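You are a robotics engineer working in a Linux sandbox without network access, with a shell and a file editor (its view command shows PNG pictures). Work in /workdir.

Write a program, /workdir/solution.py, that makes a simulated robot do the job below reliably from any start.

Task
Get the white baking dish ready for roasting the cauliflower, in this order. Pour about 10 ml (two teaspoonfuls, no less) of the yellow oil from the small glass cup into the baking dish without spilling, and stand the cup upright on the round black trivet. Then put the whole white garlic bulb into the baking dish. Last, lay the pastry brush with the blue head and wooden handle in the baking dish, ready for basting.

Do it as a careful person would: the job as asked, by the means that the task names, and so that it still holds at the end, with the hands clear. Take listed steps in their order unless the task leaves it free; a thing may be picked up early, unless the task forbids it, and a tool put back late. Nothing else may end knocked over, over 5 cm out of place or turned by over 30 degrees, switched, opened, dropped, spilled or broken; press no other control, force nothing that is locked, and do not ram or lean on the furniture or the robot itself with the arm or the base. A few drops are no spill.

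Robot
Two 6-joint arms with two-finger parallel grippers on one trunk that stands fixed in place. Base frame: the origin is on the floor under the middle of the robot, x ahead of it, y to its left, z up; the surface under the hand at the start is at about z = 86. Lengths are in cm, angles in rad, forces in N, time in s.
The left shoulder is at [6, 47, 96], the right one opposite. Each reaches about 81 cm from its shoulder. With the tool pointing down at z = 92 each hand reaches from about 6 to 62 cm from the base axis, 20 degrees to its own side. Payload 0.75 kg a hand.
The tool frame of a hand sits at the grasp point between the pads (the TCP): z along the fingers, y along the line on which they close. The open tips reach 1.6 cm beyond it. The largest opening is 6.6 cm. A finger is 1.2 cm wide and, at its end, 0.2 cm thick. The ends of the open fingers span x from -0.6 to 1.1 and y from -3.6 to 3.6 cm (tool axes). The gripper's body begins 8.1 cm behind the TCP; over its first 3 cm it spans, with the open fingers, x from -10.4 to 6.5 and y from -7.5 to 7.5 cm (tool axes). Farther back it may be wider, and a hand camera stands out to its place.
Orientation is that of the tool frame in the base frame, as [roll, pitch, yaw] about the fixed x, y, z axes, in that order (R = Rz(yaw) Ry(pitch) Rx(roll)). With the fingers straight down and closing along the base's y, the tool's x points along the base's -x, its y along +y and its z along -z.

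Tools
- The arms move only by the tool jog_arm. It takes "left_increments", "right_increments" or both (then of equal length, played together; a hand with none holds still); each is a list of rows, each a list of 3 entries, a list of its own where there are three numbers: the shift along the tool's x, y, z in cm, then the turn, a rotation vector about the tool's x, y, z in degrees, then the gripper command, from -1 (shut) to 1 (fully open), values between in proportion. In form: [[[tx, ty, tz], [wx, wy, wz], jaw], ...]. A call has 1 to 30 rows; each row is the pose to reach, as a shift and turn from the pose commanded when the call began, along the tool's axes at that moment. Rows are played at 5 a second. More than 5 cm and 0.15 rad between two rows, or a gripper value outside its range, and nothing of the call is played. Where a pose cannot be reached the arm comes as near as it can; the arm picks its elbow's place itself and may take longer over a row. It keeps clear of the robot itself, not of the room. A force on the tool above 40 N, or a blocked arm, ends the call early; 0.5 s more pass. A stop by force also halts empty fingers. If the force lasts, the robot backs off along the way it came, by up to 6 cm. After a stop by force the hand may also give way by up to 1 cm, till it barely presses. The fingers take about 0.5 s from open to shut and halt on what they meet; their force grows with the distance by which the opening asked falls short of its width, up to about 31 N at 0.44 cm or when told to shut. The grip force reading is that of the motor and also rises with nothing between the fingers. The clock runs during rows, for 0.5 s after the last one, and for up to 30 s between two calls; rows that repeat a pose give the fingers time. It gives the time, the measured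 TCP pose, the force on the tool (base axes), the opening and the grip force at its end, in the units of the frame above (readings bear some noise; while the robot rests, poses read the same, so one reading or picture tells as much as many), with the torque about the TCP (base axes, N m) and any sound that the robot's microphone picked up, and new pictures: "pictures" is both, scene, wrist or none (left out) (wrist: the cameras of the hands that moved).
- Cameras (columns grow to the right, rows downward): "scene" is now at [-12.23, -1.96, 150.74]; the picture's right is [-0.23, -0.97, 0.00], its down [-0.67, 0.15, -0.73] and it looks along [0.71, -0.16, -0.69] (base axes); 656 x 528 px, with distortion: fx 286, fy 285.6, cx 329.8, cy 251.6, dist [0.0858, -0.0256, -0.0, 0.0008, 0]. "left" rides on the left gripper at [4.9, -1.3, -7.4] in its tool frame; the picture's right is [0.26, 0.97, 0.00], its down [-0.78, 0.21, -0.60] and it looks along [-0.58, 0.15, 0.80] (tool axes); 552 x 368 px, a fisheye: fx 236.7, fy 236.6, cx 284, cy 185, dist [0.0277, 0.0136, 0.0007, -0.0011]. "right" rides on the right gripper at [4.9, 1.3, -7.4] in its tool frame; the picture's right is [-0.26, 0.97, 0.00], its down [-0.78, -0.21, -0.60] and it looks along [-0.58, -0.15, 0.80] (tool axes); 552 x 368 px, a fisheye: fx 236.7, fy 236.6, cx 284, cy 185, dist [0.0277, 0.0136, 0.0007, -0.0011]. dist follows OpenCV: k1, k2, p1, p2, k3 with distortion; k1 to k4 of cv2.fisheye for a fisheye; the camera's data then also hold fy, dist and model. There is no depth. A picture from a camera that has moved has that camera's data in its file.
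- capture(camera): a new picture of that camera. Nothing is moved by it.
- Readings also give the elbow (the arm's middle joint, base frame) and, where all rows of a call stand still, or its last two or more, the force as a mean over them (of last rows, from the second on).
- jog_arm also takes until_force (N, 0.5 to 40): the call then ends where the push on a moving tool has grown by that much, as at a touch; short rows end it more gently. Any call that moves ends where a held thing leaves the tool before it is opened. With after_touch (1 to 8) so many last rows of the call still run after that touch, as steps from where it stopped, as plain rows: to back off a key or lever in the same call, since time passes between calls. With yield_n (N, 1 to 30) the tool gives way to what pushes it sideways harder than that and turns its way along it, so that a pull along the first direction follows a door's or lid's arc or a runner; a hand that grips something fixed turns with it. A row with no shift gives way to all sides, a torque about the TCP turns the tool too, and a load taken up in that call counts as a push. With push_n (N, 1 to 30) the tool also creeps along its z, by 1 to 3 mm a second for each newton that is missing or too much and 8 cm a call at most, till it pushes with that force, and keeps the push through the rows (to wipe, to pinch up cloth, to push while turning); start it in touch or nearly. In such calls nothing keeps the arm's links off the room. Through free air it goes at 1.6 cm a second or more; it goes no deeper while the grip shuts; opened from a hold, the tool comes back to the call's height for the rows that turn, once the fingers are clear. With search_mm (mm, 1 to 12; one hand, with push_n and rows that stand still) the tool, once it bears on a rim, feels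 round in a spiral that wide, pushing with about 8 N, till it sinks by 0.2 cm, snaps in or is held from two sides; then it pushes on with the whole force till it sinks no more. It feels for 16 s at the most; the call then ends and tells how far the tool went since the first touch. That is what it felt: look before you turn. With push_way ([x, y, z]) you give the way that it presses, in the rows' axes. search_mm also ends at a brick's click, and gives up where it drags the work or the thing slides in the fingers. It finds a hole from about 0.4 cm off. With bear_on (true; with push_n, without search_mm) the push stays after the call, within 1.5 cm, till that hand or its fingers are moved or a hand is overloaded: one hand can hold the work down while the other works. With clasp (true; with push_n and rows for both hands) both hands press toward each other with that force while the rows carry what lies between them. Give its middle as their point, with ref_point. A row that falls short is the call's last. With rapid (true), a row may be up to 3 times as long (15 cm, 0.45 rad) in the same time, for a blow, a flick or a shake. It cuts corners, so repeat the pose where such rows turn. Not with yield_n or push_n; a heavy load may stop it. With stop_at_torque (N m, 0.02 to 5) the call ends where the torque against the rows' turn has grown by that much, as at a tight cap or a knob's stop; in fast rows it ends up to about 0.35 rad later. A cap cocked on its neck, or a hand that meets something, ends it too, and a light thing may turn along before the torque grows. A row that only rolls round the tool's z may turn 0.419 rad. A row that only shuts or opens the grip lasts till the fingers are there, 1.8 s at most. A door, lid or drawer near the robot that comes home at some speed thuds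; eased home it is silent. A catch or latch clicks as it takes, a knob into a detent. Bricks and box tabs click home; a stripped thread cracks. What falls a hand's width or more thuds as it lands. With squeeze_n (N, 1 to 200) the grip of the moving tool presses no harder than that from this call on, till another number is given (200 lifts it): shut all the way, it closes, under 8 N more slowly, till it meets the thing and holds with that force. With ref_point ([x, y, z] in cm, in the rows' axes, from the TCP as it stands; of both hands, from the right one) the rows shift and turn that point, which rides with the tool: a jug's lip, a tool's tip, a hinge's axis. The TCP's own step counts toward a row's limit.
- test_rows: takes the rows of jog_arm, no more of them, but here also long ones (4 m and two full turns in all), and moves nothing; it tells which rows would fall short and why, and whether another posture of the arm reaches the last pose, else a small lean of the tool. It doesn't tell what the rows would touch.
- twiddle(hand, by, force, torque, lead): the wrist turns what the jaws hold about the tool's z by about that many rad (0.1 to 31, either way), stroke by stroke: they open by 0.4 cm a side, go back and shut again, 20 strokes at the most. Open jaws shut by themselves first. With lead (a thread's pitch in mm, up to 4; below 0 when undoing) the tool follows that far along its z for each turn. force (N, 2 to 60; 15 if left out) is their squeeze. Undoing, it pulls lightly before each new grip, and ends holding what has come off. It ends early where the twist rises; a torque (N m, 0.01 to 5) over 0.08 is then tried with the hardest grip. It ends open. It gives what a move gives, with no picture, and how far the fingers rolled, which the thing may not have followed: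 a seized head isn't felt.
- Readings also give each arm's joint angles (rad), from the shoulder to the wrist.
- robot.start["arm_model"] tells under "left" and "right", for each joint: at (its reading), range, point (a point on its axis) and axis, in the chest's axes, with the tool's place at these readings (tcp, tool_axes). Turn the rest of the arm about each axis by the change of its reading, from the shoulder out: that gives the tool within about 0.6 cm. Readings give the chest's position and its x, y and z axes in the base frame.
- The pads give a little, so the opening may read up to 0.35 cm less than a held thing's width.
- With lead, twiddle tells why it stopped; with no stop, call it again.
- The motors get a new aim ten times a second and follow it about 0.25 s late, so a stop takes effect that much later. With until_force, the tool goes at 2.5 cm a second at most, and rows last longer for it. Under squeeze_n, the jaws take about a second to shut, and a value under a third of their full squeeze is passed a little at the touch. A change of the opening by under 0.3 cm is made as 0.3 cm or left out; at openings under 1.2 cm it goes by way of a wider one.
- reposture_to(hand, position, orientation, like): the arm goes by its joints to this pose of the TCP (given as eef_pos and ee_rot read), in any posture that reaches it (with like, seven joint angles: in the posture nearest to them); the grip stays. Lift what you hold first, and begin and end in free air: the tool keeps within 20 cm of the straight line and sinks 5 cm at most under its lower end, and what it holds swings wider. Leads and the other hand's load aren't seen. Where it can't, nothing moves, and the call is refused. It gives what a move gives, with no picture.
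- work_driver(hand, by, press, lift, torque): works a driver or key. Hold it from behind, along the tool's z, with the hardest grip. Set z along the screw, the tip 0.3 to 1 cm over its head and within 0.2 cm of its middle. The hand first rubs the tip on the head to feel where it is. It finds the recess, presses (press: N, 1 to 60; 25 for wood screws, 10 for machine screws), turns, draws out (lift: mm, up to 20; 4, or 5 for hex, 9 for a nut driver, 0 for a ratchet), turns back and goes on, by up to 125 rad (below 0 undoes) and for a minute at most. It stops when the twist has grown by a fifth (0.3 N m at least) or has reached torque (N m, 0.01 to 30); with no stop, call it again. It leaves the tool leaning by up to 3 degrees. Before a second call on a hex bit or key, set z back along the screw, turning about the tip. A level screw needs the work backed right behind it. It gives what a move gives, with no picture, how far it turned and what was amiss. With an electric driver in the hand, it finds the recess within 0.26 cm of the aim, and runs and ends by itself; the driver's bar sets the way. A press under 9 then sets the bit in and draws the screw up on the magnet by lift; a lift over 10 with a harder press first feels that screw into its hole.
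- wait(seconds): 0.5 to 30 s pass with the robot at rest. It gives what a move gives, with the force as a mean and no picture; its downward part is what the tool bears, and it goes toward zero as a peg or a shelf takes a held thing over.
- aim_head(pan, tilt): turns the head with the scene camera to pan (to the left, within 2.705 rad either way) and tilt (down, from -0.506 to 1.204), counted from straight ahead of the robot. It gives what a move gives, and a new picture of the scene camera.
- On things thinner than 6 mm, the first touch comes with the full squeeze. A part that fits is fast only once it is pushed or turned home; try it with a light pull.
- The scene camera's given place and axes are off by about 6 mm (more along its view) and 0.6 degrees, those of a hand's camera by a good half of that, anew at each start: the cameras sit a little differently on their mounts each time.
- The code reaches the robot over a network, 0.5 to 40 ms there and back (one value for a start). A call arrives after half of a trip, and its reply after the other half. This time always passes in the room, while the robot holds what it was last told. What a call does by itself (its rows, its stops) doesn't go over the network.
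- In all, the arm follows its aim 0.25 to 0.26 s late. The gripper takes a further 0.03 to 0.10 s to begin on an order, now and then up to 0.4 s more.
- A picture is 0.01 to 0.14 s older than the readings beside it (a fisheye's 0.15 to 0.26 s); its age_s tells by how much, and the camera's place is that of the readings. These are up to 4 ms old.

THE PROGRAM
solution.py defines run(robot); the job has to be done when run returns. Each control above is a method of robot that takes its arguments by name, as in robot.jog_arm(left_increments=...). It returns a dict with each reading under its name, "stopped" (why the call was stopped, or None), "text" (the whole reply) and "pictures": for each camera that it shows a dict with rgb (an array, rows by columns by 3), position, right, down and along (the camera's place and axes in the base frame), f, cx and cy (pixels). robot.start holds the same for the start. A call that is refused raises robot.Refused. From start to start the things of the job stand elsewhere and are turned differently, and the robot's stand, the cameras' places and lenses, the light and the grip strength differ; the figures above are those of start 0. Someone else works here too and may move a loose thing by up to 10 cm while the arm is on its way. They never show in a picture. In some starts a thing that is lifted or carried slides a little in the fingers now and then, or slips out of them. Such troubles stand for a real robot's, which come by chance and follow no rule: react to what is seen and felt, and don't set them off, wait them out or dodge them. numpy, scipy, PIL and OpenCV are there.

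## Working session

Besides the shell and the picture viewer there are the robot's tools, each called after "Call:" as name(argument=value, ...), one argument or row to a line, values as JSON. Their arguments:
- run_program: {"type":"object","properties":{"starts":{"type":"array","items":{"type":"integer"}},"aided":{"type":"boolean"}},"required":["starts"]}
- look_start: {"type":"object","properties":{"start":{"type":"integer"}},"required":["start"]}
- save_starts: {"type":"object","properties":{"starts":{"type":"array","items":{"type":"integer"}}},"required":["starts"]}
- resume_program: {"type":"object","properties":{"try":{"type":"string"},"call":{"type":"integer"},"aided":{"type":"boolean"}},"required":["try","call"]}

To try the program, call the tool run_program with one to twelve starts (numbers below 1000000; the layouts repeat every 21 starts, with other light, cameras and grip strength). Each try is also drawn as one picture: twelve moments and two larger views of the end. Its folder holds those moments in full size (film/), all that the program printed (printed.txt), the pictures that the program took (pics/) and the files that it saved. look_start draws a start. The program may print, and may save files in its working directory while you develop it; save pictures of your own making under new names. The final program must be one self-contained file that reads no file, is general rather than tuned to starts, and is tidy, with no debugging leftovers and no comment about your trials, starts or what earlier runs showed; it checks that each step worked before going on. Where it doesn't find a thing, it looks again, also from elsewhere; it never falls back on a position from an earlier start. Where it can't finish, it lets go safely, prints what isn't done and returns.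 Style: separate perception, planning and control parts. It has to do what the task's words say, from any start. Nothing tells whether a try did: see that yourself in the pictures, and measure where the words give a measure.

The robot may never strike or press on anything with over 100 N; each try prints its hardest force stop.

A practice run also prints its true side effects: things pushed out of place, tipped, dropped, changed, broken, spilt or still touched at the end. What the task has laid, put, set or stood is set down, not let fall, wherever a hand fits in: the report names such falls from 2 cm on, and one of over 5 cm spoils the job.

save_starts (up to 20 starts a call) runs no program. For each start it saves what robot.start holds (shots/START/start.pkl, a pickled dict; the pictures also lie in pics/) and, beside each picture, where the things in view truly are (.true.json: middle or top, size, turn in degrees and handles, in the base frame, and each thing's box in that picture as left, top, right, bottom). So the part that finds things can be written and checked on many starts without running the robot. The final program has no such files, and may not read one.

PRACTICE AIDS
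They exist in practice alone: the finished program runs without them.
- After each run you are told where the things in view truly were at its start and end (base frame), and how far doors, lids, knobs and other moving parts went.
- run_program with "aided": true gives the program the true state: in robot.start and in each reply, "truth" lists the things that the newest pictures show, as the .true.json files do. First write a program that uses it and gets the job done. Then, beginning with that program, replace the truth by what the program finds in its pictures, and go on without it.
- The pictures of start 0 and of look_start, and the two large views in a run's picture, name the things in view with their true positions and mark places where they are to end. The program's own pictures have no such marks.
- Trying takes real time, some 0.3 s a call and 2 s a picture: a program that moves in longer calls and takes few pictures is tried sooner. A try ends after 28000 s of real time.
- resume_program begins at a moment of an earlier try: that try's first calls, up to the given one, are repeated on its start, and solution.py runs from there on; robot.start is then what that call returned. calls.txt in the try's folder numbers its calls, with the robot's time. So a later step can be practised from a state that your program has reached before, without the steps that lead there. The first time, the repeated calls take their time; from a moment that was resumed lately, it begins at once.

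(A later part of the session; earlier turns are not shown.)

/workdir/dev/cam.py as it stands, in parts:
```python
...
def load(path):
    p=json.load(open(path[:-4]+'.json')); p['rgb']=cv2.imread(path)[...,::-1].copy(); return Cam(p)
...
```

```bash
cd /workdir; ls; ls dev runs; wc -l dev/*.py; cat dev/cam.py dev/kin.py
```

```text
dev
pics
runs
shots
solution.py
start0
dev:
ba.py
ba2.txt
ba6.txt
ba_005_start0.pkl
ba_005_start2.pkl
ba_005_start6.pkl
base.py
base2.py
cal0.py
cam.py
e1.py
e2.py
e3.py
e4.py
e5.py
e6.py
e6h.py
e7.py
fitm.py
kin.py
list.py
m0.png
m1.png
mk.py
mont.py
pud.py
t.py
v.png
v2.png

runs:
002_start1
004_start0
005_start0
005_start2
005_start6
006_start0
007_start0
008_start0
009_start0
010_start0
011_start0
012_start0
   85 dev/ba.py
   32 dev/base.py
   48 dev/base2.py
   10 dev/cal0.py
   47 dev/cam.py
   11 dev/e1.py
   13 dev/e2.py
   10 dev/e3.py
   16 dev/e4.py
   11 dev/e5.py
   20 dev/e6.py
    9 dev/e6h.py
   19 dev/e7.py
   30 dev/fitm.py
   28 dev/kin.py
   17 dev/list.py
    6 dev/mk.py
   14 dev/mont.py
   29 dev/pud.py
   18 dev/t.py
  473 total
import numpy as np, cv2, json, pickle, math
from scipy.spatial.transform import Rotation as Rot
np.set_printoptions(precision=2,suppress=True,linewidth=160)
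class Cam:
    def __init__(s,p):
        s.rgb=p.get('rgb'); s.pos=np.array(p['position'],float)
        R=np.array([p['right'],p['down'],p['along']],float).T
        u,_,vt=np.linalg.svd(R); s.R=u@vt
        s.fx,s.fy,s.cx,s.cy=p['f'],p.get('fy',p['f']),p['cx'],p['cy']; s.k=np.array(p['dist']); s.fish=p['model']=='fisheye'
    def pix(s,c):
        x,y,z=c[...,0],c[...,1],c[...,2]
        if s.fish:
            r=np.hypot(x,y)+1e-9; t=np.arctan2(r,z); t2=t*t; k=s.k
            d=t*(1+t2*(k[0]+t2*(k[1]+t2*(k[2]+t2*k[3]))))/r
            u,v=x*d,y*d
        else:
            z=np.maximum(z,1e-6); a,b=x/z,y/z; r2=a*a+b*b; k=s.k
            g=1+r2*(k[0]+r2*(k[1]+r2*k[4]))
            u=a*g+2*k[2]*a*b+k[3]*(r2+2*a*a); v=b*g+k[2]*(r2+2*b*b)+2*k[3]*a*b
        return np.stack([u*s.fx+s.cx,v*s.fy+s.cy],-1)
    def project(s,P): return s.pix((np.asarray(P,float)-s.pos)@s.R)
    def rays(s,uv):
        uv=np.asarray(uv,float); K=np.array([[s.fx,0,s.cx],[0,s.fy,s.cy],[0,0,1]])
        if s.fish:
            a=(uv[...,0]-s.cx)/s.fx;b=(uv[...,1]-s.cy)/s.fy; d=np.hypot(a,b)+1e-9; t=d.copy(); k=s.k
            for _ in range(8):
                t2=t*t; t=d/(1+t2*(k[0]+t2*(k[1]+t2*(k[2]+t2*k[3]))))
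            c=np.stack([a/d*np.sin(t),b/d*np.sin(t),np.cos(t)],-1)
        else:
            n=cv2.undistortPoints(uv.reshape(-1,1,2),K,s.k).reshape(uv.shape)
            c=np.concatenate([n,np.ones(uv.shape[:-1]+(1,))],-1); c/=np.linalg.norm(c,axis=-1,keepdims=True)
        return c@s.R.T
    def on_plane(s,uv,z):
        d=s.rays(uv); return s.pos+d*((z-s.pos[2])/d[...,2])[...,None]
    def look(s,target,half,n=600,up=(0,0,1)):
        a=np.asarray(target,float)-s.pos; L=np.linalg.norm(a); a/=L
        r=np.cross(a,up); r/=np.linalg.norm(r); d=np.cross(a,r)
        g=np.linspace(-half,half,n); X,Y=np.meshgrid(g,g)
        P=np.asarray(target)+X[...,None]*r+Y[...,None]*d
        m=s.project(P).astype(np.float32)
        def to(Q):
            q=np.asarray(Q)-s.pos; return np.stack([q@r,q@d],-1)/(q@a)[...,None]*L/half*(n-1)/2+(n-1)/2
        return cv2.remap(s.rgb,m[...,0],m[...,1],cv2.INTER_CUBIC),to
def load(path):
    p=json.load(open(path[:-4]+'.json')); p['rgb']=cv2.imread(path)[...,::-1].copy(); return Cam(p)
def circle(c,r,n=90):
    t=np.linspace(0,2*np.pi,n,endpoint=False); return np.asarray(c)+r*np.stack([np.cos(t),np.sin(t),0*t],-1)
from cam import *
def rv(v): return Rot.from_rotvec(v).as_matrix()
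def rpy(r): return Rot.from_euler('xyz',r).as_matrix()
J=[0,1,3,4,5,6]
class Kin:
    def __init__(s,start,hand):
        m=start['arm_model'][hand]; s.at=np.array(m['at'])[J]; s.pt=np.array(m['point'])[J]+start['chest position']; s.ax=np.array(m['axis'])[J]
        s.ax/=np.linalg.norm(s.ax,axis=1,keepdims=True)
        s.tcp=np.array(m['tcp'])+start['chest position']; u,_,vt=np.linalg.svd(np.array(m['tool_axes']).T); s.R=u@vt
        s.rng=np.array(m['range'])[J]
    def chain(s,q):
        R=np.eye(3);t=np.zeros(3);P=[];A=[]
        for i in range(6):
            P.append(R@s.pt[i]+t);A.append(R@s.ax[i])
            Ri=rv(s.ax[i]*(q[i]-s.at[i])); t=R@(s.pt[i]-Ri@s.pt[i])+t; R=R@Ri
        return R@s.tcp+t,R@s.R,np.array(P),np.array(A)
    def fk(s,q): return s.chain(q)[:2]
    def ik(s,p,R,q):
        q=np.array(q,float)
        for _ in range(60):
            p0,R0,P,A=s.chain(q); e=np.r_[p-p0,20*Rot.from_matrix(R@R0.T).as_rotvec()]
            if np.abs(e).max()<1e-3: break
            Jm=np.r_[np.cross(A,p0-P).T,20*A.T]; d=np.linalg.solve(Jm.T@Jm+0.05*np.eye(6),Jm.T@e); q+=d*min(1,0.3/np.abs(d).max())
        return q,np.abs(e).max()
def Rz(d): return rv([0,0,math.radians(d)])
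def Ry(d): return rv([0,math.radians(d),0])
def Rx(d): return rv([math.radians(d),0,0])
DOWN=np.diag([-1.,1,-1])
```

```bash
cd /workdir; cat dev/ba.py dev/fitm.py dev/cal0.py dev/base2.py dev/pud.py dev/mk.py dev/mont.py
```

```text
from kin import *
import sys,copy
from scipy.optimize import least_squares
from scipy.sparse import lil_matrix
RES=0.15; X1,Y1=100,60
gx,gy=np.meshgrid(np.arange(X1,22,-RES),np.arange(Y1,-75,-RES),indexing='ij')
PL=np.stack([gx,gy,0*gx+86],-1)
def valid(c):
    g=cv2.GaussianBlur(c.rgb.astype(np.float32).mean(2),(0,0),1.5)
    m=(g>52)&(g<175)
    return cv2.erode(m.astype(np.uint8),np.ones((7,7),np.uint8))
def ortho(c):
    m=c.project(PL).astype(np.float32)
    l=np.log(c.rgb.astype(np.float32)+8)
    im=cv2.remap(l.mean(2),m[...,0],m[...,1],cv2.INTER_LINEAR)
    ok=cv2.remap(valid(c),m[...,0],m[...,1],cv2.INTER_NEAREST).astype(np.float32)
    d=PL-c.pos; L=np.linalg.norm(d,axis=-1); foot=L/c.fx/np.sqrt(np.abs(d[...,2])/L)
    ok*=(foot<(0.5 if not c.fish else 0.26))&(np.abs(d[...,2])/L>0.33)
    b=lambda x,s: cv2.GaussianBlur(x*ok,(0,0),s)/(cv2.GaussianBlur(ok,(0,0),s)+1e-4)
    hp=(b(im,1.0)-b(im,5))*ok
    return np.clip(hp,-.08,.08),ok
def match(a,b,S,H=14,step=16):
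    (A,oa),(B,ob)=a,b; k=np.ones((2*H+1,)*2,np.uint8)
    ea=cv2.erode(oa,k)*cv2.erode(ob,np.ones((H,H),np.uint8)); out=[]
    for i in range(H+S,A.shape[0]-H-S,step):
        for j in range(H+S,A.shape[1]-H-S,step):
            if not ea[i,j]: continue
            r=cv2.matchTemplate(B[i-H-S:i+H+S+1,j-H-S:j+H+S+1],A[i-H:i+H+1,j-H:j+H+1],cv2.TM_CCORR_NORMED)
            _,v,_,(x,y)=cv2.minMaxLoc(r)
            if v<0.55 or not(0<x<2*S and 0<y<2*S): continue
            dx=0.5*(r[y,x-1]-r[y,x+1])/(r[y,x-1]-2*v+r[y,x+1]);dy=0.5*(r[y-1,x]-r[y+1,x])/(r[y-1,x]-2*v+r[y+1,x])
            out.append([i,j,i+y-S+dy,j+x-S+dx])
    out=np.array(out)
    if len(out)<12: return None
    Hm,inl=cv2.findHomography(out[:,:2],out[:,2:],cv2.RANSAC,1.5)
    if Hm is None or inl.sum()<10: return None
    out=out[inl[:,0]>0]
    w=lambda ij: np.stack([X1-ij[:,0]*RES,Y1-ij[:,1]*RES,0*ij[:,0]+86],-1)
    return w(out[:,:2]),w(out[:,2:])
if __name__=='__main__':
    run=sys.argv[1]
    log=pickle.load(open(f'../runs/{run}/log.pkl','rb')); st=log[0][1]
    views=[('scene',st),('right',st)]+log[1:]
    c0=[Cam(r['pictures'][t]) for t,r in views]; cams=copy.deepcopy(c0); n=len(cams); x=np.zeros((n,6))
    for it,S in enumerate([28,16,8,5]):
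        O=[ortho(c) for c in cams]; M=[]
        for i in range(n):
            for j in range(i+1,n):
                if (O[i][1]*O[j][1]).sum()<6000: continue
                m=match(O[i],O[j],S,step=16 if it else 22)
                if m is None: continue
                M.append((i,j,((m[0]-cams[i].pos)@cams[i].R),((m[1]-cams[j].pos)@cams[j].R)))
        I=np.concatenate([[m[0]]*len(m[2]) for m in M]);Jx=np.concatenate([[m[1]]*len(m[2]) for m in M]);A=np.concatenate([m[2] for m in M]);B=np.concatenate([m[3] for m in M])
        P0=np.array([c.pos for c in c0]);R0=np.array([c.R for c in c0])
        W=np.tile([1/1.5]*3+[1/.1]*3,(n,1))*0.3; W[0]=[1/.5]*3+[1/.008]*3
        def res(v):
            v=v.reshape(n,6); P=P0+v[:,:3]; R=Rot.from_rotvec(v[:,3:]).as_matrix()@R0
            def hit(I,A):
                d=np.einsum('nij,nj->ni',R[I],A); return (P[I]+d*((86-P[I,2])/d[:,2])[:,None])[:,:2]
            e=(hit(I,A)-hit(Jx,B))/0.08
            sc=np.sqrt(np.linalg.norm(A,axis=1)*np.linalg.norm(B,axis=1))
            def rng(I,A):
                d=np.einsum('nij,nj->ni',R[I],A); return (86-P[I,2])/d[:,2]
            e=e/np.sqrt(np.abs(rng(I,A)*rng(Jx,B)))[:,None]
            return np.concatenate([e.ravel(),(v*W).ravel()])
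        Sp=lil_matrix((2*len(I)+6*n,6*n),dtype=int)
        for k in range(6):
            for o in (0,1): Sp[2*np.arange(len(I))+o,6*I+k]=1; Sp[2*np.arange(len(I))+o,6*Jx+k]=1
        Sp[2*len(I)+np.arange(6*n),np.arange(6*n)]=1
        from scipy.optimize._numdiff import approx_derivative,group_columns
        Sp=Sp.tocsr(); g=group_columns(Sp); v=x.ravel().copy()
        for k in range(12):
            r=res(v); Jm=approx_derivative(res,v,method='2-point',sparsity=(Sp,g),f0=r)
            w=1/(1+(r/max(1.5,12/(k+1) if it<2 else 0))**2); w[2*len(I):]=1
            Jw=Jm.multiply(w[:,None]).tocsr(); v-=np.linalg.solve((Jw.T@Jm).toarray(),Jw.T@r)
        x=v.reshape(n,6); print(it,len(M),len(I),np.median(np.abs(res(v)[:2*len(I)]))*0.08,flush=True)
        for c,b,v in zip(cams,c0,x): c.pos=b.pos+v[:3]; c.R=rv(v[3:])@b.R
    cnt=np.bincount(np.concatenate([I,Jx]),minlength=n)
    out=[]
    for (t,r),c,b,v,k in zip(views,cams,c0,x,cnt):
        if t=='scene': print(t,v[:3],np.degrees(v[3:]),k); continue
        p=np.array(r[t+'_eef_pos']);R=rpy(r[t+'_ee_rot']); pt=c.pos+rv(v[3:])@(p-b.pos)
        print(t[0],np.array(r[t+'_joint angles'])[J],'dtcp',pt-p,'drot',np.degrees(v[3:]),'tool',R.T@np.degrees(v[3:]),k)
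        out.append((t,np.array(r[t+'_joint angles'])[J],b.pos,b.R,c.pos,c.R,k))
    pickle.dump((st['arm_model'],st['chest position'],out),open(f'ba_{run}.pkl','wb'))
from kin import *
from scipy.optimize import least_squares
import sys
def torque(k,q):
    p,R,P,A=k.chain(q)
    # crude masses
    pts=[(P[1]+P[2])/2,(P[2]+P[4])/2,(P[4]+p)/2]; ms=[0.8,0.8,0.9]; first=[1,2,4]
    t=np.zeros(6)
    for c,m,f in zip(pts,ms,first):
        for j in range(f+1): t[j]+=A[j]@np.cross((c-P[j])/100,[0,0,-9.8*m])
    return t
for run in ('005_start0','005_start2','005_start6'):
  am,ch,out=pickle.load(open(f'ba_{run}.pkl','rb'))
  for hand in ('right','left'):
    k=Kin({'arm_model':am,'chest position':ch},hand)
    D=[o for o in out if o[0]==hand and o[-1]>300]
    for flex in (0,1):
        def res(v,prior=True):
            r=[]
            for _,q,p0,R0,p1,R1,_ in D:
                p,R=k.fk(q); mp=R.T@(p0-p); mR=R.T@R0
                pt,Rt=k.fk(q+v[:6]+flex*v[16:22]*torque(k,q))
                cp=pt+Rt@(mp+v[6:9]); cR=Rt@rv(v[9:12])@mR
                G=rv([0,0,v[14]]); cp=G@(cp-[50,0,86])*(1+v[15])+[50+v[12],v[13],86]; cR=G@cR
                r.append(np.r_[(cp-p1)/.05,np.degrees(Rot.from_matrix(cR@R1.T).as_rotvec())/.15])
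            r=np.array(r)
            if not prior: return r*([.05]*3+[.15]*3)
            return np.r_[r.ravel(),v/np.r_[[.1]*6,[.25]*3,[.006]*3,.5,.5,.01,.01,[.01]*6]]
        s=least_squares(res,np.zeros(22),x_scale=np.r_[[.1]*6,[.25]*3,[.006]*3,.5,.5,.01,.01,[.01]*6]); v=s.x
        print(run,hand,'dq',np.degrees(v[:6]),'mount',v[6:9],np.degrees(v[9:12]),'glob',v[12:14],np.degrees(v[14:15]),round(v[15],3),'flex',np.degrees(v[16:22]),'\n   rms',np.sqrt((res(v,False)**2).mean(0)))
from kin import *
CAL={0:{'right':([-1.81,-0.03,0.01,5.16,0.27,2.08],[-0.29,0.02,0.14],[-0.32,0.12,0]),'left':([0.02,0.37,-0.71,-0.66,1.46,1.59],[-0.1,-0.06,-0.01],[-0.24,-0.65,0.01])},
2:{'right':([-0.13,0.13,-0.11,-0.38,-0.71,2.43],[-0.66,0.03,0.61],[-0.15,-0.03,-0.02]),'left':([0,0.15,-0.34,1.3,-0.97,1.71],[-0.48,0.17,0.39],[-0.21,-0.09,-0.01])},
6:{'right':([-1.28,0.06,-0.28,3.25,1.88,0.2],[0.59,0.35,-0.74],[-0.13,0.02,-0.03]),'left':([0.04,-0.1,0.05,0.34,-1.46,4.38],[-0.32,-0.28,-0.33],[-0.07,0,0.04])}}
def truecam(s,hand,r):
    st=pickle.load(open(f'../shots/{s}/start.pkl','rb')); k=Kin(st,hand); dq,mt,mr=CAL[s][hand]
    c=Cam(r['pictures'][hand]); q=np.array(r[hand+'_joint angles'])[J]
    p,R=k.fk(q); mp=R.T@(c.pos-p); mR=R.T@c.R
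    pt,Rt=k.fk(q+np.radians(dq)); c.pos=pt+Rt@(mp+mt); c.R=Rt@rv(np.radians(mr))@mR; c.tcp=pt; c.tool=Rt
    return c
LOG=open('log.txt','w')
def say(*a): print(*a,file=LOG,flush=True)
REC=[]
def truth(rep,name):
    for t in rep['truth']:
        if t['name']==name: return t
class Arm:
    last=None
    def __init__(s,robot,h,cal):
        s.r=robot;s.h=h; Arm.last=robot.start
        s.k=Kin(START,h); s.dq=np.radians(cal[0]); s.jaw=1 if robot.start[h+'_gripper_width']>6.3 else -1
    def q(s): return np.array(Arm.last[s.h+'_joint angles'])[J]
    def pose(s): return s.k.fk(s.q()+s.dq)
    def rec(s,tag):
        REC.append((tag,Arm.last)); pickle.dump(REC,open('log.pkl','wb'))
    def path(s,poses,hold=2,pictures='none',**kw):
        q=s.q()+s.dq; p0,R0=s.k.fk(s.q()); rows=[]
        for p,R in poses:
            q,e=s.k.ik(p,R,q)
            if e>0.1: say('IK fail',e)
            pr,Rr=s.k.fk(q-s.dq); rows.append([(R0.T@(pr-p0)).tolist(),np.degrees(Rot.from_matrix(R0.T@Rr).as_rotvec()).tolist(),s.jaw])
        Arm.last=s.r.jog_arm(**{s.h+'_increments':rows+[rows[-1]]*hold},pictures=pictures,**kw)
        p1,R1=s.pose(); L=Arm.last;h=s.h
        say('move',h,np.array(p),'err',p1-p,np.degrees(Rot.from_matrix(R1@R.T).as_rotvec()),'F',L[h+'_contact_force'],'w',L[h+'_gripper_width'],L[h+'_grip_force'],'q',s.q(),L['stopped'],'t',L['time_s'])
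    def move(s,p,R,step=2.5,rstep=0.1,**kw):
        p=np.array(p,float);p0,R0=s.pose(); w=Rot.from_matrix(R@R0.T).as_rotvec()
        n=max(1,int(np.ceil(max(np.linalg.norm(p-p0)/step,np.linalg.norm(w)/rstep))))
        if n>27:
            s.move((p+p0)/2,rv(w/2)@R0,step,rstep,hold=0); return s.move(p,R,step,rstep,**kw)
        s.path([(p0+(p-p0)*t,rv(w*t)@R0) for t in np.arange(1,n+1)/n],**kw)
    def settle(s,p,R,tol=0.15,n=4,**kw):
        s.move(p,R,**kw)
        for i in range(n):
            if np.linalg.norm(s.pose()[0]-p)<tol: break
            s.move(p,R,**kw)
    def grip(s,j,**kw):
        s.jaw=j; s.path([s.pose()]*3,**kw)
    def snap(s,tag,cams=None):
        pics={}
        for c in cams or [s.h]:
            r=s.r.capture(camera=c); pics.update(r['pictures'])
        Arm.last={**Arm.last,**r,'pictures':pics}; s.rec(tag)
def grasp_pose(c,side,psi,beta,depth,alpha=15):
    az=math.degrees(math.atan2(c[1]+47,c[0]-6))
    n=Rz(az+side*(90+beta))[:,0]; t=Rz(az+side*beta)[:,0]; up=np.array([0,0,1.]); a=math.radians(alpha); ps=math.radians(psi)
    d=-up*math.cos(a)-n*math.sin(a); m=n*math.cos(a)-up*math.sin(a)
    z=d*math.cos(ps)+t*math.sin(ps); y=side*m
    return np.array([c[0],c[1],90.4])+n*3.8+d*depth,np.array([np.cross(y,z),y,z]).T,n,t
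from cal0 import *
import sys
def puddle(c,centre,z=86.6):
    g=np.arange(-10,10,0.05); gx,gy=np.meshgrid(centre[0]-g,centre[1]-g,indexing='ij')
    m=c.project(np.stack([gx,gy,0*gx+z],-1)).astype(np.float32)
    im=cv2.remap(c.rgb,m[...,0],m[...,1],cv2.INTER_LINEAR); f=im.astype(float)
    y=((f[...,0]+f[...,1])/2-f[...,2])/(f[...,1]+10); br=f[...,1]>0.6*np.percentile(f[...,1],90)
    top=np.percentile(y[br],97); lo=np.percentile(y[br],20)
    k=((y>(top+lo)/2)&br).astype(np.uint8); w=((y<(top+lo)/2)&br&(f[...,1]>0.75*np.percentile(f[...,1],90))).astype(np.uint8)
    n,lab,stt,cen=cv2.connectedComponentsWithStats(k); i=1+stt[1:,4].argmax(); k=(lab==i).astype(np.uint8)
    e=np.argwhere((cv2.dilate(w,np.ones((3,3)))>0)&(k>0)).astype(float)
    rng=np.random.default_rng(0);best=None
    def fit(p):
        s=np.linalg.lstsq(np.c_[2*p,np.ones(len(p))],(p**2).sum(1),rcond=None)[0]; return s[:2],np.sqrt(s[2]+s[:2]@s[:2])
    for _ in range(300):
        cc,r=fit(e[rng.choice(len(e),3)]); inl=np.abs(np.linalg.norm(e-cc,axis=1)-r)<2.5
        if r<150 and(best is None or inl.sum()>best.sum()): best=inl
    cc,r=fit(e[best]); cv2.circle(im,(int(cc[1]),int(cc[0])),int(r),(255,0,0),1)
    return im,k.sum()*0.0025,np.pi*(r*.05)**2,np.array(centre[:2])+10-cc*.05
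if __name__=='__main__':
  ims=[]
  for run in sys.argv[1:]:
    for tag,r in pickle.load(open(f'../runs/{run}/log.pkl','rb')):
        for h in r['pictures']:
            c=Cam(r['pictures'][h]) if h=='scene' else truecam(0,h,r)
            if h=='right' and tag=='back': continue
            im,a,b,cc=puddle(c,[35.4,-1.8]); print(run,tag,h,r['time_s'],round(a,1),round(b,1),cc); ims.append(cv2.resize(im,(300,300)))
  while len(ims)%6: ims.append(ims[0]*0)
  cv2.imwrite('v.png',np.vstack([np.hstack(ims[i:i+6]) for i in range(0,len(ims),6)])[...,::-1])
import sys,pickle,re
s=int(sys.argv[1]); st=pickle.load(open(f'/workdir/shots/{s}/start.pkl','rb'))
src=open('cam.py').read()+open('kin.py').read().replace('from cam import *','')
src+=open('cal0.py').read().split('def truecam')[0].replace('from kin import *','')
src+=f"START={ {k:st[k] for k in ('arm_model','chest position')} !r}\nS={s}\n"+open('base2.py').read()+open(sys.argv[2]).read()
open('../solution.py','w').write(src)
import sys,cv2,numpy as np
# usage: mont.py out cols scale rot files...
out,cols,sc,rot=sys.argv[1],int(sys.argv[2]),float(sys.argv[3]),int(sys.argv[4])
ims=[]
for f in sys.argv[5:]:
    im=cv2.imread(f)
    if rot: im=im[::-1,::-1].copy()
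    im=cv2.resize(im,None,fx=sc,fy=sc,interpolation=cv2.INTER_CUBIC if sc>1 else cv2.INTER_AREA)
    cv2.putText(im,'/'.join(f.split('/')[-3::2]),(3,14),0,0.45,(0,255,255),1)
    ims.append(im)
h=max(i.shape[0] for i in ims);w=max(i.shape[1] for i in ims)
ims=[cv2.copyMakeBorder(i,0,h-i.shape[0],0,w-i.shape[1],0) for i in ims]
while len(ims)%cols: ims.append(np.zeros_like(ims[0]))
cv2.imwrite(out,np.vstack([np.hstack(ims[i:i+cols]) for i in range(0,len(ims),cols)]))
```

```bash
cd /workdir; ls shots/3 shots/3/pics; cat shots/3/pics/000_scene.true.json | head -80; cat dev/e4.py dev/e5.py dev/e6.py dev/list.py; cd dev; python mont.py v.png 3 0.8 0 $(for i in 0 1 2 3 4 5 6 7 8; do echo ../shots/$i/pics/000_scene.png; done)
```

```text
shots/3:
pics
start.pkl

shots/3/pics:
000_left.json
000_left.png
000_left.true.json
000_right.json
000_right.png
000_right.true.json
000_scene.json
000_scene.png
000_scene.true.json
{"time_s": 0.0, "things": [{"name": "glass oil cup", "centre": [73.1, -24.3, 88.2], "size": [8.0, 8.0, 4.4], "yaw": -148.0, "tilt": 0, "foot_top_z": [86.0, 90.4], "box": [327, 164, 349, 183]}, {"name": "baking dish", "centre": [37.9, -0.7, 88.7], "size": [31.0, 22.0, 5.5], "yaw": -86.0, "tilt": 0, "foot_top_z": [86.0, 91.5], "handles": [[36.9, 14.0, 91.1], [38.9, -15.4, 91.1]], "box": [229, 216, 343, 294]}, {"name": "trivet", "centre": [54.7, -42.9, 86.9], "size": [18.0, 18.0, 1.8], "yaw": -177.0, "tilt": 0, "foot_top_z": [86.0, 87.8], "box": [376, 184, 429, 219]}, {"name": "garlic bulb", "centre": [38.2, -35.4, 88.6], "size": [5.6, 5.6, 5.1], "yaw": 175.0, "tilt": 0, "foot_top_z": [86.0, 91.1], "box": [390, 227, 409, 245]}, {"name": "pastry brush", "centre": [46.8, 27.6, 86.6], "size": [20.6, 3.6, 1.1], "yaw": -155.0, "tilt": 0, "foot_top_z": [86.0, 87.1], "handles":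 [[50.3, 29.3, 86.5]], "box": [173, 230, 209, 279]}, {"name": "seasoning dish", "centre": [58.2, -26.8, 87.2], "size": [6.0, 6.0, 2.5], "yaw": -91.0, "tilt": 0, "foot_top_z": [86.0, 88.5], "box": [344, 192, 366, 209]}, {"name": "pepper dish", "centre": [58.8, -14.8, 87.2], "size": [6.0, 6.0, 2.5], "yaw": -90.0, "tilt": 0, "foot_top_z": [86.0, 88.5], "box": [310, 195, 331, 213]}, {"name": "salt dish", "centre": [59.0, -4.0, 87.2], "size": [6.0, 6.0, 2.5], "yaw": -91.0, "tilt": 0, "foot_top_z": [86.0, 88.5], "box": [280, 199, 300, 217]}]}def run(robot):
    a=Arm(robot,'right',CAL[S]['right'])
    c=np.array([78.05,-29.2,88.2]); dish=np.array([35.4,-1.8,88.7])
    p,R,n,t=grasp_pose(c,1,48,25,1.0)
    lip=R.T@(np.array([c[0],c[1],90.4])-n*3.9-p)
    G=Rz(35); R1=G@R; t=G@t
    a.move(a.pose()[0]+[-12,0,4],R,step=1.2)
    def pose(tilt,z):
        Rt=rv(t*math.radians(tilt))@R1
        return np.array([dish[0]+2,dish[1]-3,z])-Rt@lip,Rt
    a.move(*pose(0,101),step=1.2,rstep=.05); a.snap('over',['right','scene','left']); say(truth(Arm.last,'glass oil cup'))
    a.move(*pose(25,94),step=1,rstep=.04); a.snap('25')
    for k in range(35,75,3):
        a.move(*pose(k,92.5),step=1,rstep=.02,hold=10); a.snap(str(k),['right','left']); say(k,truth(Arm.last,'glass oil cup'),[x for x in Arm.last['truth'] if 'oil' in x['name'] and 'cup' not in x['name']])
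    a.move(*pose(25,95),step=1,rstep=.05); a.move(*pose(0,101),step=1,rstep=.05);a.snap('back',['right','scene','left'])
    print(Arm.last['truth'])
def run(robot):
    a=Arm(robot,'right',CAL[S]['right'])
    c=np.array([78.05,-29.2,88.2]); dish=np.array([35.4,-1.8,88.7])
    p,R,n,t=grasp_pose(c,1,48,25,1.0)
    lip=R.T@(np.array([c[0],c[1],90.4])-n*3.9-p)
    G=Rz(35); R1=G@R; t=G@t
    def pose(tilt,z):
        Rt=rv(t*math.radians(tilt))@R1
        return np.array([dish[0]+2,dish[1]-3,z])-Rt@lip,Rt
    print(truth(robot.start,'glass oil cup'))
    a.move(*pose(25,95),step=1,rstep=.05); a.move(*pose(0,101),step=1,rstep=.05);a.snap('back',['right','scene'])
def setup(robot):
    a=Arm(robot,'right',CAL[S]['right'])
    c=np.array([78.05,-29.2,88.2])
    p,R,n,t=grasp_pose(c,1,48,25,1.0)
    lip=R.T@(np.array([c[0],c[1],90.4])-n*3.9-p)
    def pose(tilt,xyz,yaw=35):
        G=Rz(yaw); Rt=G@rv(t*math.radians(tilt))@R
        return np.array(xyz)-Rt@lip,Rt
    return a,pose
def run(robot):
    a,pose=setup(robot); P=[36.4,-1.2,92.5]
    a.move(*pose(45,P),step=1.5,rstep=.08,hold=0)
    a.move(*pose(57,P),step=1,rstep=.02,hold=0); a.snap('57a')
    for i in range(4):
        a.move(*pose(57,P),hold=2) if 0 else None
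        Arm.last=robot.wait(seconds=1); a.snap('57w'); say(Arm.last['time_s'],truth(Arm.last,'glass oil cup'))
    a.move(*pose(40,P),step=2,rstep=.06); a.snap('40')
    a.move(*pose(5,[45,-25,103],15),step=2.5,rstep=.1); a.snap('back',['scene','left'])
    for i in range(3):
        Arm.last=robot.wait(seconds=18); a.snap('wait',['scene','left'])
import json,pickle,numpy as np
for s in range(40):
    th={}
    for c in ('scene','right','left'):
        for t in json.load(open(f'shots/{s}/pics/000_{c}.true.json'))['things']: th[t['name']]=t
    d=pickle.load(open(f'shots/{s}/start.pkl','rb'))
    o=f'{s:2d} '
    for n in ('glass oil cup','baking dish','trivet','garlic bulb','pastry brush','seasoning dish','pepper dish'):
        t=th.get(n)
        o+= f"{n[:5]} {t['centre'][0]:5.1f},{t['centre'][1]:5.1f},{t['yaw']:4.0f}| " if t else f'{n[:5]} none | '
    print(o, th['baking dish']['foot_top_z'], [k for k in th if k not in ('glass oil cup','baking dish','trivet','garlic bulb','pastry brush','seasoning dish','pepper dish')])
for s in range(40):
    th={}
    for c in ('scene','right','left'):
        for t in json.load(open(f'shots/{s}/pics/000_{c}.true.json'))['things']: th[t['name']]=t
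    d=pickle.load(open(f'shots/{s}/start.pkl','rb'))
    print(s,[th[n]['size'] for n in ('glass oil cup','baking dish','trivet','garlic bulb','pastry brush') if n in th], d['left_eef_pos'],d['right_eef_pos'],d['head pan, tilt'])
```

View /workdir/dev/v.png

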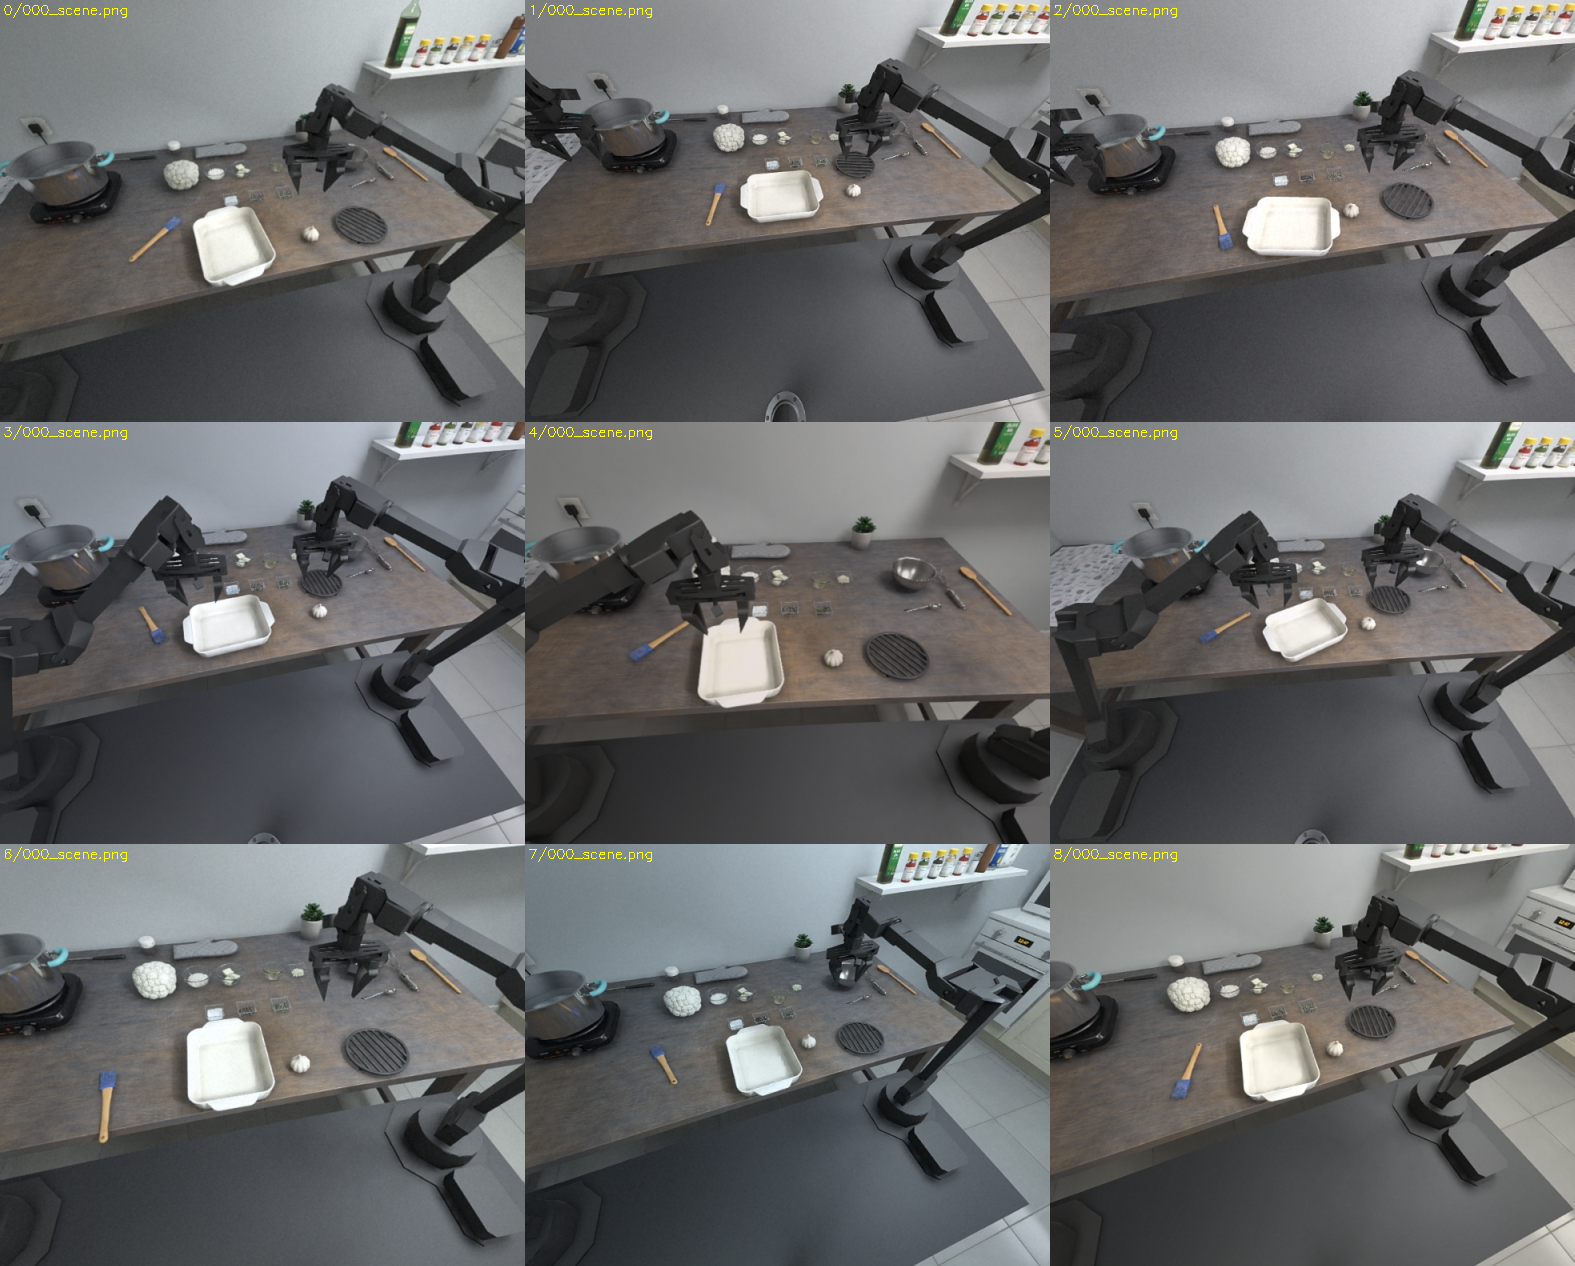

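```bash
cd /workdir; cat dev/e7.py; cat dev/e3.py; tail -30 runs/006_start0/log.txt; cat runs/011_start0/printed.txt | head; ls runs/011_start0; python - <<'E'
import pickle,numpy as np
np.set_printoptions(precision=2,suppress=True,linewidth=200)
d=pickle.load(open('shots/0/start.pkl','rb'))
print(d['arm_model']['right']); print(d['text'][:1500])
E
```

```text
def run(robot):
    k=Kin(START,'right'); last=robot.start
    q=lambda: np.array(last['right_joint angles'])[J]
    qc=q().copy(); out=[]
    def go(qn,n,hold=1):
        nonlocal last,qc
        p0,R0=k.fk(qc); rows=[]
        for t in list(np.arange(1,n+1)/n)+[1]*hold:
            p,R=k.fk(qc+(qn-qc)*t); rows.append([(R0.T@(p-p0)).tolist(),np.degrees(Rot.from_matrix(R0.T@R).as_rotvec()).tolist(),1])
        last=robot.jog_arm(right_increments=rows,pictures='none'); qc=qn.copy()
        p,R,P,A=k.chain(q()); tau=np.cross(A,p-P)@np.array(last['right_contact_force'])/100+A@np.array(last['right_torque'])
        out.append((qc,q(),tau,last['time_s'])); say(np.degrees(qc),'lag',np.degrees(qc-q()),'tau',tau,last['stopped'])
    for base in ([.28,.85,.7,.18,.65,-.7],[.3,0,1.8,0,1.3,.3]):
        base=np.array(base); go(base,26)
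        for j in (1,2,4,0):
            for d in (1,2,2.5,3,3.3,2,1,0,-1,-1.5,-2,-2.3,-1,0):
                qn=base.copy(); qn[j]+=math.radians(d); go(qn,2)
            say('')
    pickle.dump(out,open('id.pkl','wb'))
def run(robot):
    a=Arm(robot,'right',CAL[S]['right']); l=Arm(robot,'left',CAL[S]['left'])
    c=np.array(truth(robot.start,'glass oil cup')['centre'])+[0.05,0.1,0]; dish=np.array(truth(robot.start,'baking dish')['centre'])
    l.move(dish+[-3,21,17],Rz(-80)@Ry(-5)@DOWN)
    p,R,n,t=grasp_pose(c,1,48,25,0.5)
    a.jaw=0
    a.move(p+[-10,-2,9],R); a.settle(p+[0,0,4.5],R,tol=.3); a.snap('pre')
    a.settle(p+[0,0,1.5],R,tol=.2); a.settle(p,R,tol=.15,n=2); a.snap('at')
    a.grip(-1); a.snap('shut')
    a.move(p+[0,0,5],R,step=1); a.move(p+[-5,0,8],R,step=1); a.snap('lift'); print(Arm.last['text'],truth(Arm.last,'glass oil cup'))
move left [ 32.4  19.2 105.7] err [-0.13  0.46 -0.16] [ 0.76 -0.19  0.42] F [-6.5, 9.0, -3.6] w 6.6 0.1 q [ 0.79  0.02  1.57  0.05  1.47 -0.63] None t 4.0
move right [ 65.75 -28.34  98.92] err [-0.44  0.   -0.32] [0.23 1.09 0.33] F [-16.0, -3.9, -0.2] w 3.3 0.1 q [ 0.29  0.46  1.4   0.27  0.46 -0.83] None t 8.5
move right [ 75.75 -26.34  94.42] err [0.41 0.05 0.37] [ 0.18 -0.64  0.07] F [-31.0, -9.3, -2.7] w 3.3 0.0 q [ 0.28  0.96  0.63  0.16  0.69 -0.71] None t 10.4
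move right [ 75.75 -26.34  94.42] err [ 0.03 -0.17 -1.35] [-0.26  0.99 -0.35] F [-1.2, -1.0, -2.5] w 3.3 0.1 q [ 0.28  0.96  0.68  0.15  0.67 -0.7 ] None t 11.5
move right [ 75.75 -26.34  94.42] err [ 0.04 -0.08 -0.68] [-0.4   0.88  0.1 ] F [6.0, 0.2, -2.0] w 3.3 0.0 q [ 0.28  0.96  0.65  0.15  0.7  -0.71] None t 12.6
move right [ 75.75 -26.34  94.42] err [ 0.01  0.16 -1.04] [-0.35  0.48 -0.03] F [36.2, 9.5, -1.2] w 3.3 0.0 q [ 0.28  0.96  0.67  0.15  0.67 -0.7 ] None t 13.7
move right [ 75.75 -26.34  94.42] err [-0.16  0.27  0.09] [0.3  0.15 0.08] F [26.7, 7.9, -1.8] w 3.3 0.1 q [ 0.28  0.94  0.68  0.16  0.68 -0.71] None t 14.8
move right [ 75.75 -26.34  91.42] err [0.07 0.04 1.51] [ 0.31 -1.34 -0.05] F [18.0, 5.7, 1.6] w 3.3 0.0 q [ 0.28  0.94  0.75  0.19  0.59 -0.75] None t 16.1
move right [ 75.75 -26.34  91.42] err [ 0.08 -0.06  1.42] [ 0.29 -1.34  0.02] F [-23.5, -4.5, 0.6] w 3.3 0.0 q [ 0.28  0.94  0.75  0.19  0.59 -0.75] None t 17.2
move right [ 75.75 -26.34  91.42] err [-0.06 -0.14 -0.12] [-0.01  0.36  0.22] F [-21.9, -4.3, 0.7] w 3.3 0.1 q [ 0.27  0.96  0.74  0.2   0.6  -0.76] None t 18.3
move right [ 75.75 -26.34  89.92] err [ 0.17 -0.22  0.54] [-0.19 -0.37 -0.44] F [4.8, 0.0, 4.7] w 3.3 0.0 q [ 0.28  0.97  0.76  0.18  0.56 -0.75] None t 19.4
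move right [ 75.75 -26.34  89.92] err [ 0.08  0.05 -0.27] [ 0.23 -0.03  0.22] F [-21.9, -6.0, 1.6] w 3.3 0.1 q [ 0.28  0.98  0.76  0.22  0.56 -0.78] None t 20.6
move right [ 75.75 -26.34  89.92] err [-0.04  0.02 -0.58] [0.13 0.36 0.22] F [6.8, 2.3, 2.1] w 3.3 0.1 q [ 0.28  0.98  0.77  0.22  0.56 -0.78] None t 21.7
move right [ 75.7  -26.32  89.33] err [-0.02 -0.05 -0.  ] [-0.21  0.16 -0.03] F [-9.5, -2.2, -0.2] w 0.65 31.1 q [ 0.28  0.98  0.76  0.21  0.56 -0.77] None t 23.4
move right [ 75.75 -26.34  94.92] err [-0.17 -0.   -3.04] [-0.64  2.6  -0.23] F [-1.4, -0.2, -8.7] w 0.43 30.7 q [ 0.28  0.98  0.66  0.14  0.7  -0.69] None t 25.5
move right [ 70.75 -26.34  97.92] err [-0.13  0.08  0.45] [-0.08 -0.42 -0.14] F [27.0, 7.7, -0.8] w 0.32 30.8 q [ 0.3   0.66  1.07  0.16  0.55 -0.71] None t 28.0
calls.txt
film
film.png
log.pkl
log.txt
pics
printed.txt
solution.py
{'at': [0.85224, -0.05131, 0.0, 1.29748, -0.00192, 1.90503, 0.85259], 'range': [[-3.05433, 3.05433], [-1.81514, 1.22173], [0.0, 0.0], [0.03491, 3.10669], [-3.05433, 3.05433], [-1.8326, 2.19911], [-3.05433, 3.05433]], 'point': [[6.0, -47.0, -4.8], [6.0, -47.0, 0.0], [6.0, -47.0, 0.0], [8.9, -43.68, 30.27], [21.38, -29.42, 36.65], [27.62, -22.28, 39.84], [27.57, -22.37, 29.36]], 'axis': [[0.0, 0.0, 1.0], [-0.7527, 0.6583, 0.0], [0.0, 0.0, 0.0], [-0.7527, 0.6583, 0.0], [0.6239, 0.7134, 0.319], [-0.7523, 0.6588, -0.0017], [-0.005, -0.0084, -1.0]], 'slides': [False, False, False, False, False, False, False], 'tcp': [27.53, -22.45, 19.86], 'tool_axes': [[-1.0, 0.0017, 0.0042], [0.0017, 1.0, -0.0084], [-0.0042, -0.0084, -1.0]]}
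time_s: 0.0
left_eef_pos: [30.06, 46.97, 115.84]
left_ee_rot: [-3.141, -0.005, -3.14]
left_contact_force: [-1.1, -0.1, -0.5]
left_torque: [0.0, 0.04, -0.02]
left_gripper_width: 6.6
left_grip_force: 0.1
left_joint angles: [0.002, -0.335, 0.0, 1.585, 0.0, 1.901, 0.002]
left_elbow: [1.7, 47.0, 126.29]
right_eef_pos: [27.54, -22.46, 115.87]
right_ee_rot: [-3.133, -0.003, 3.14]
right_contact_force: [0.1, 0.3, 1.5]
right_torque: [-0.02, 0.04, 0.02]
right_gripper_width: 6.6
right_grip_force: 0.1
right_joint angles: [0.852, -0.051, 0.0, 1.297, -0.002, 1.906, 0.852]
right_elbow: [8.91, -43.69, 126.3]
chest position: [-0.0, -0.01, 95.99]
chest axes: [[1.0, 0.0, 0.0], [0.0, 1.0, 0.0], [0.0, 0.0, 1.0]]
head pan, tilt: [-0.227, 0.756]
```

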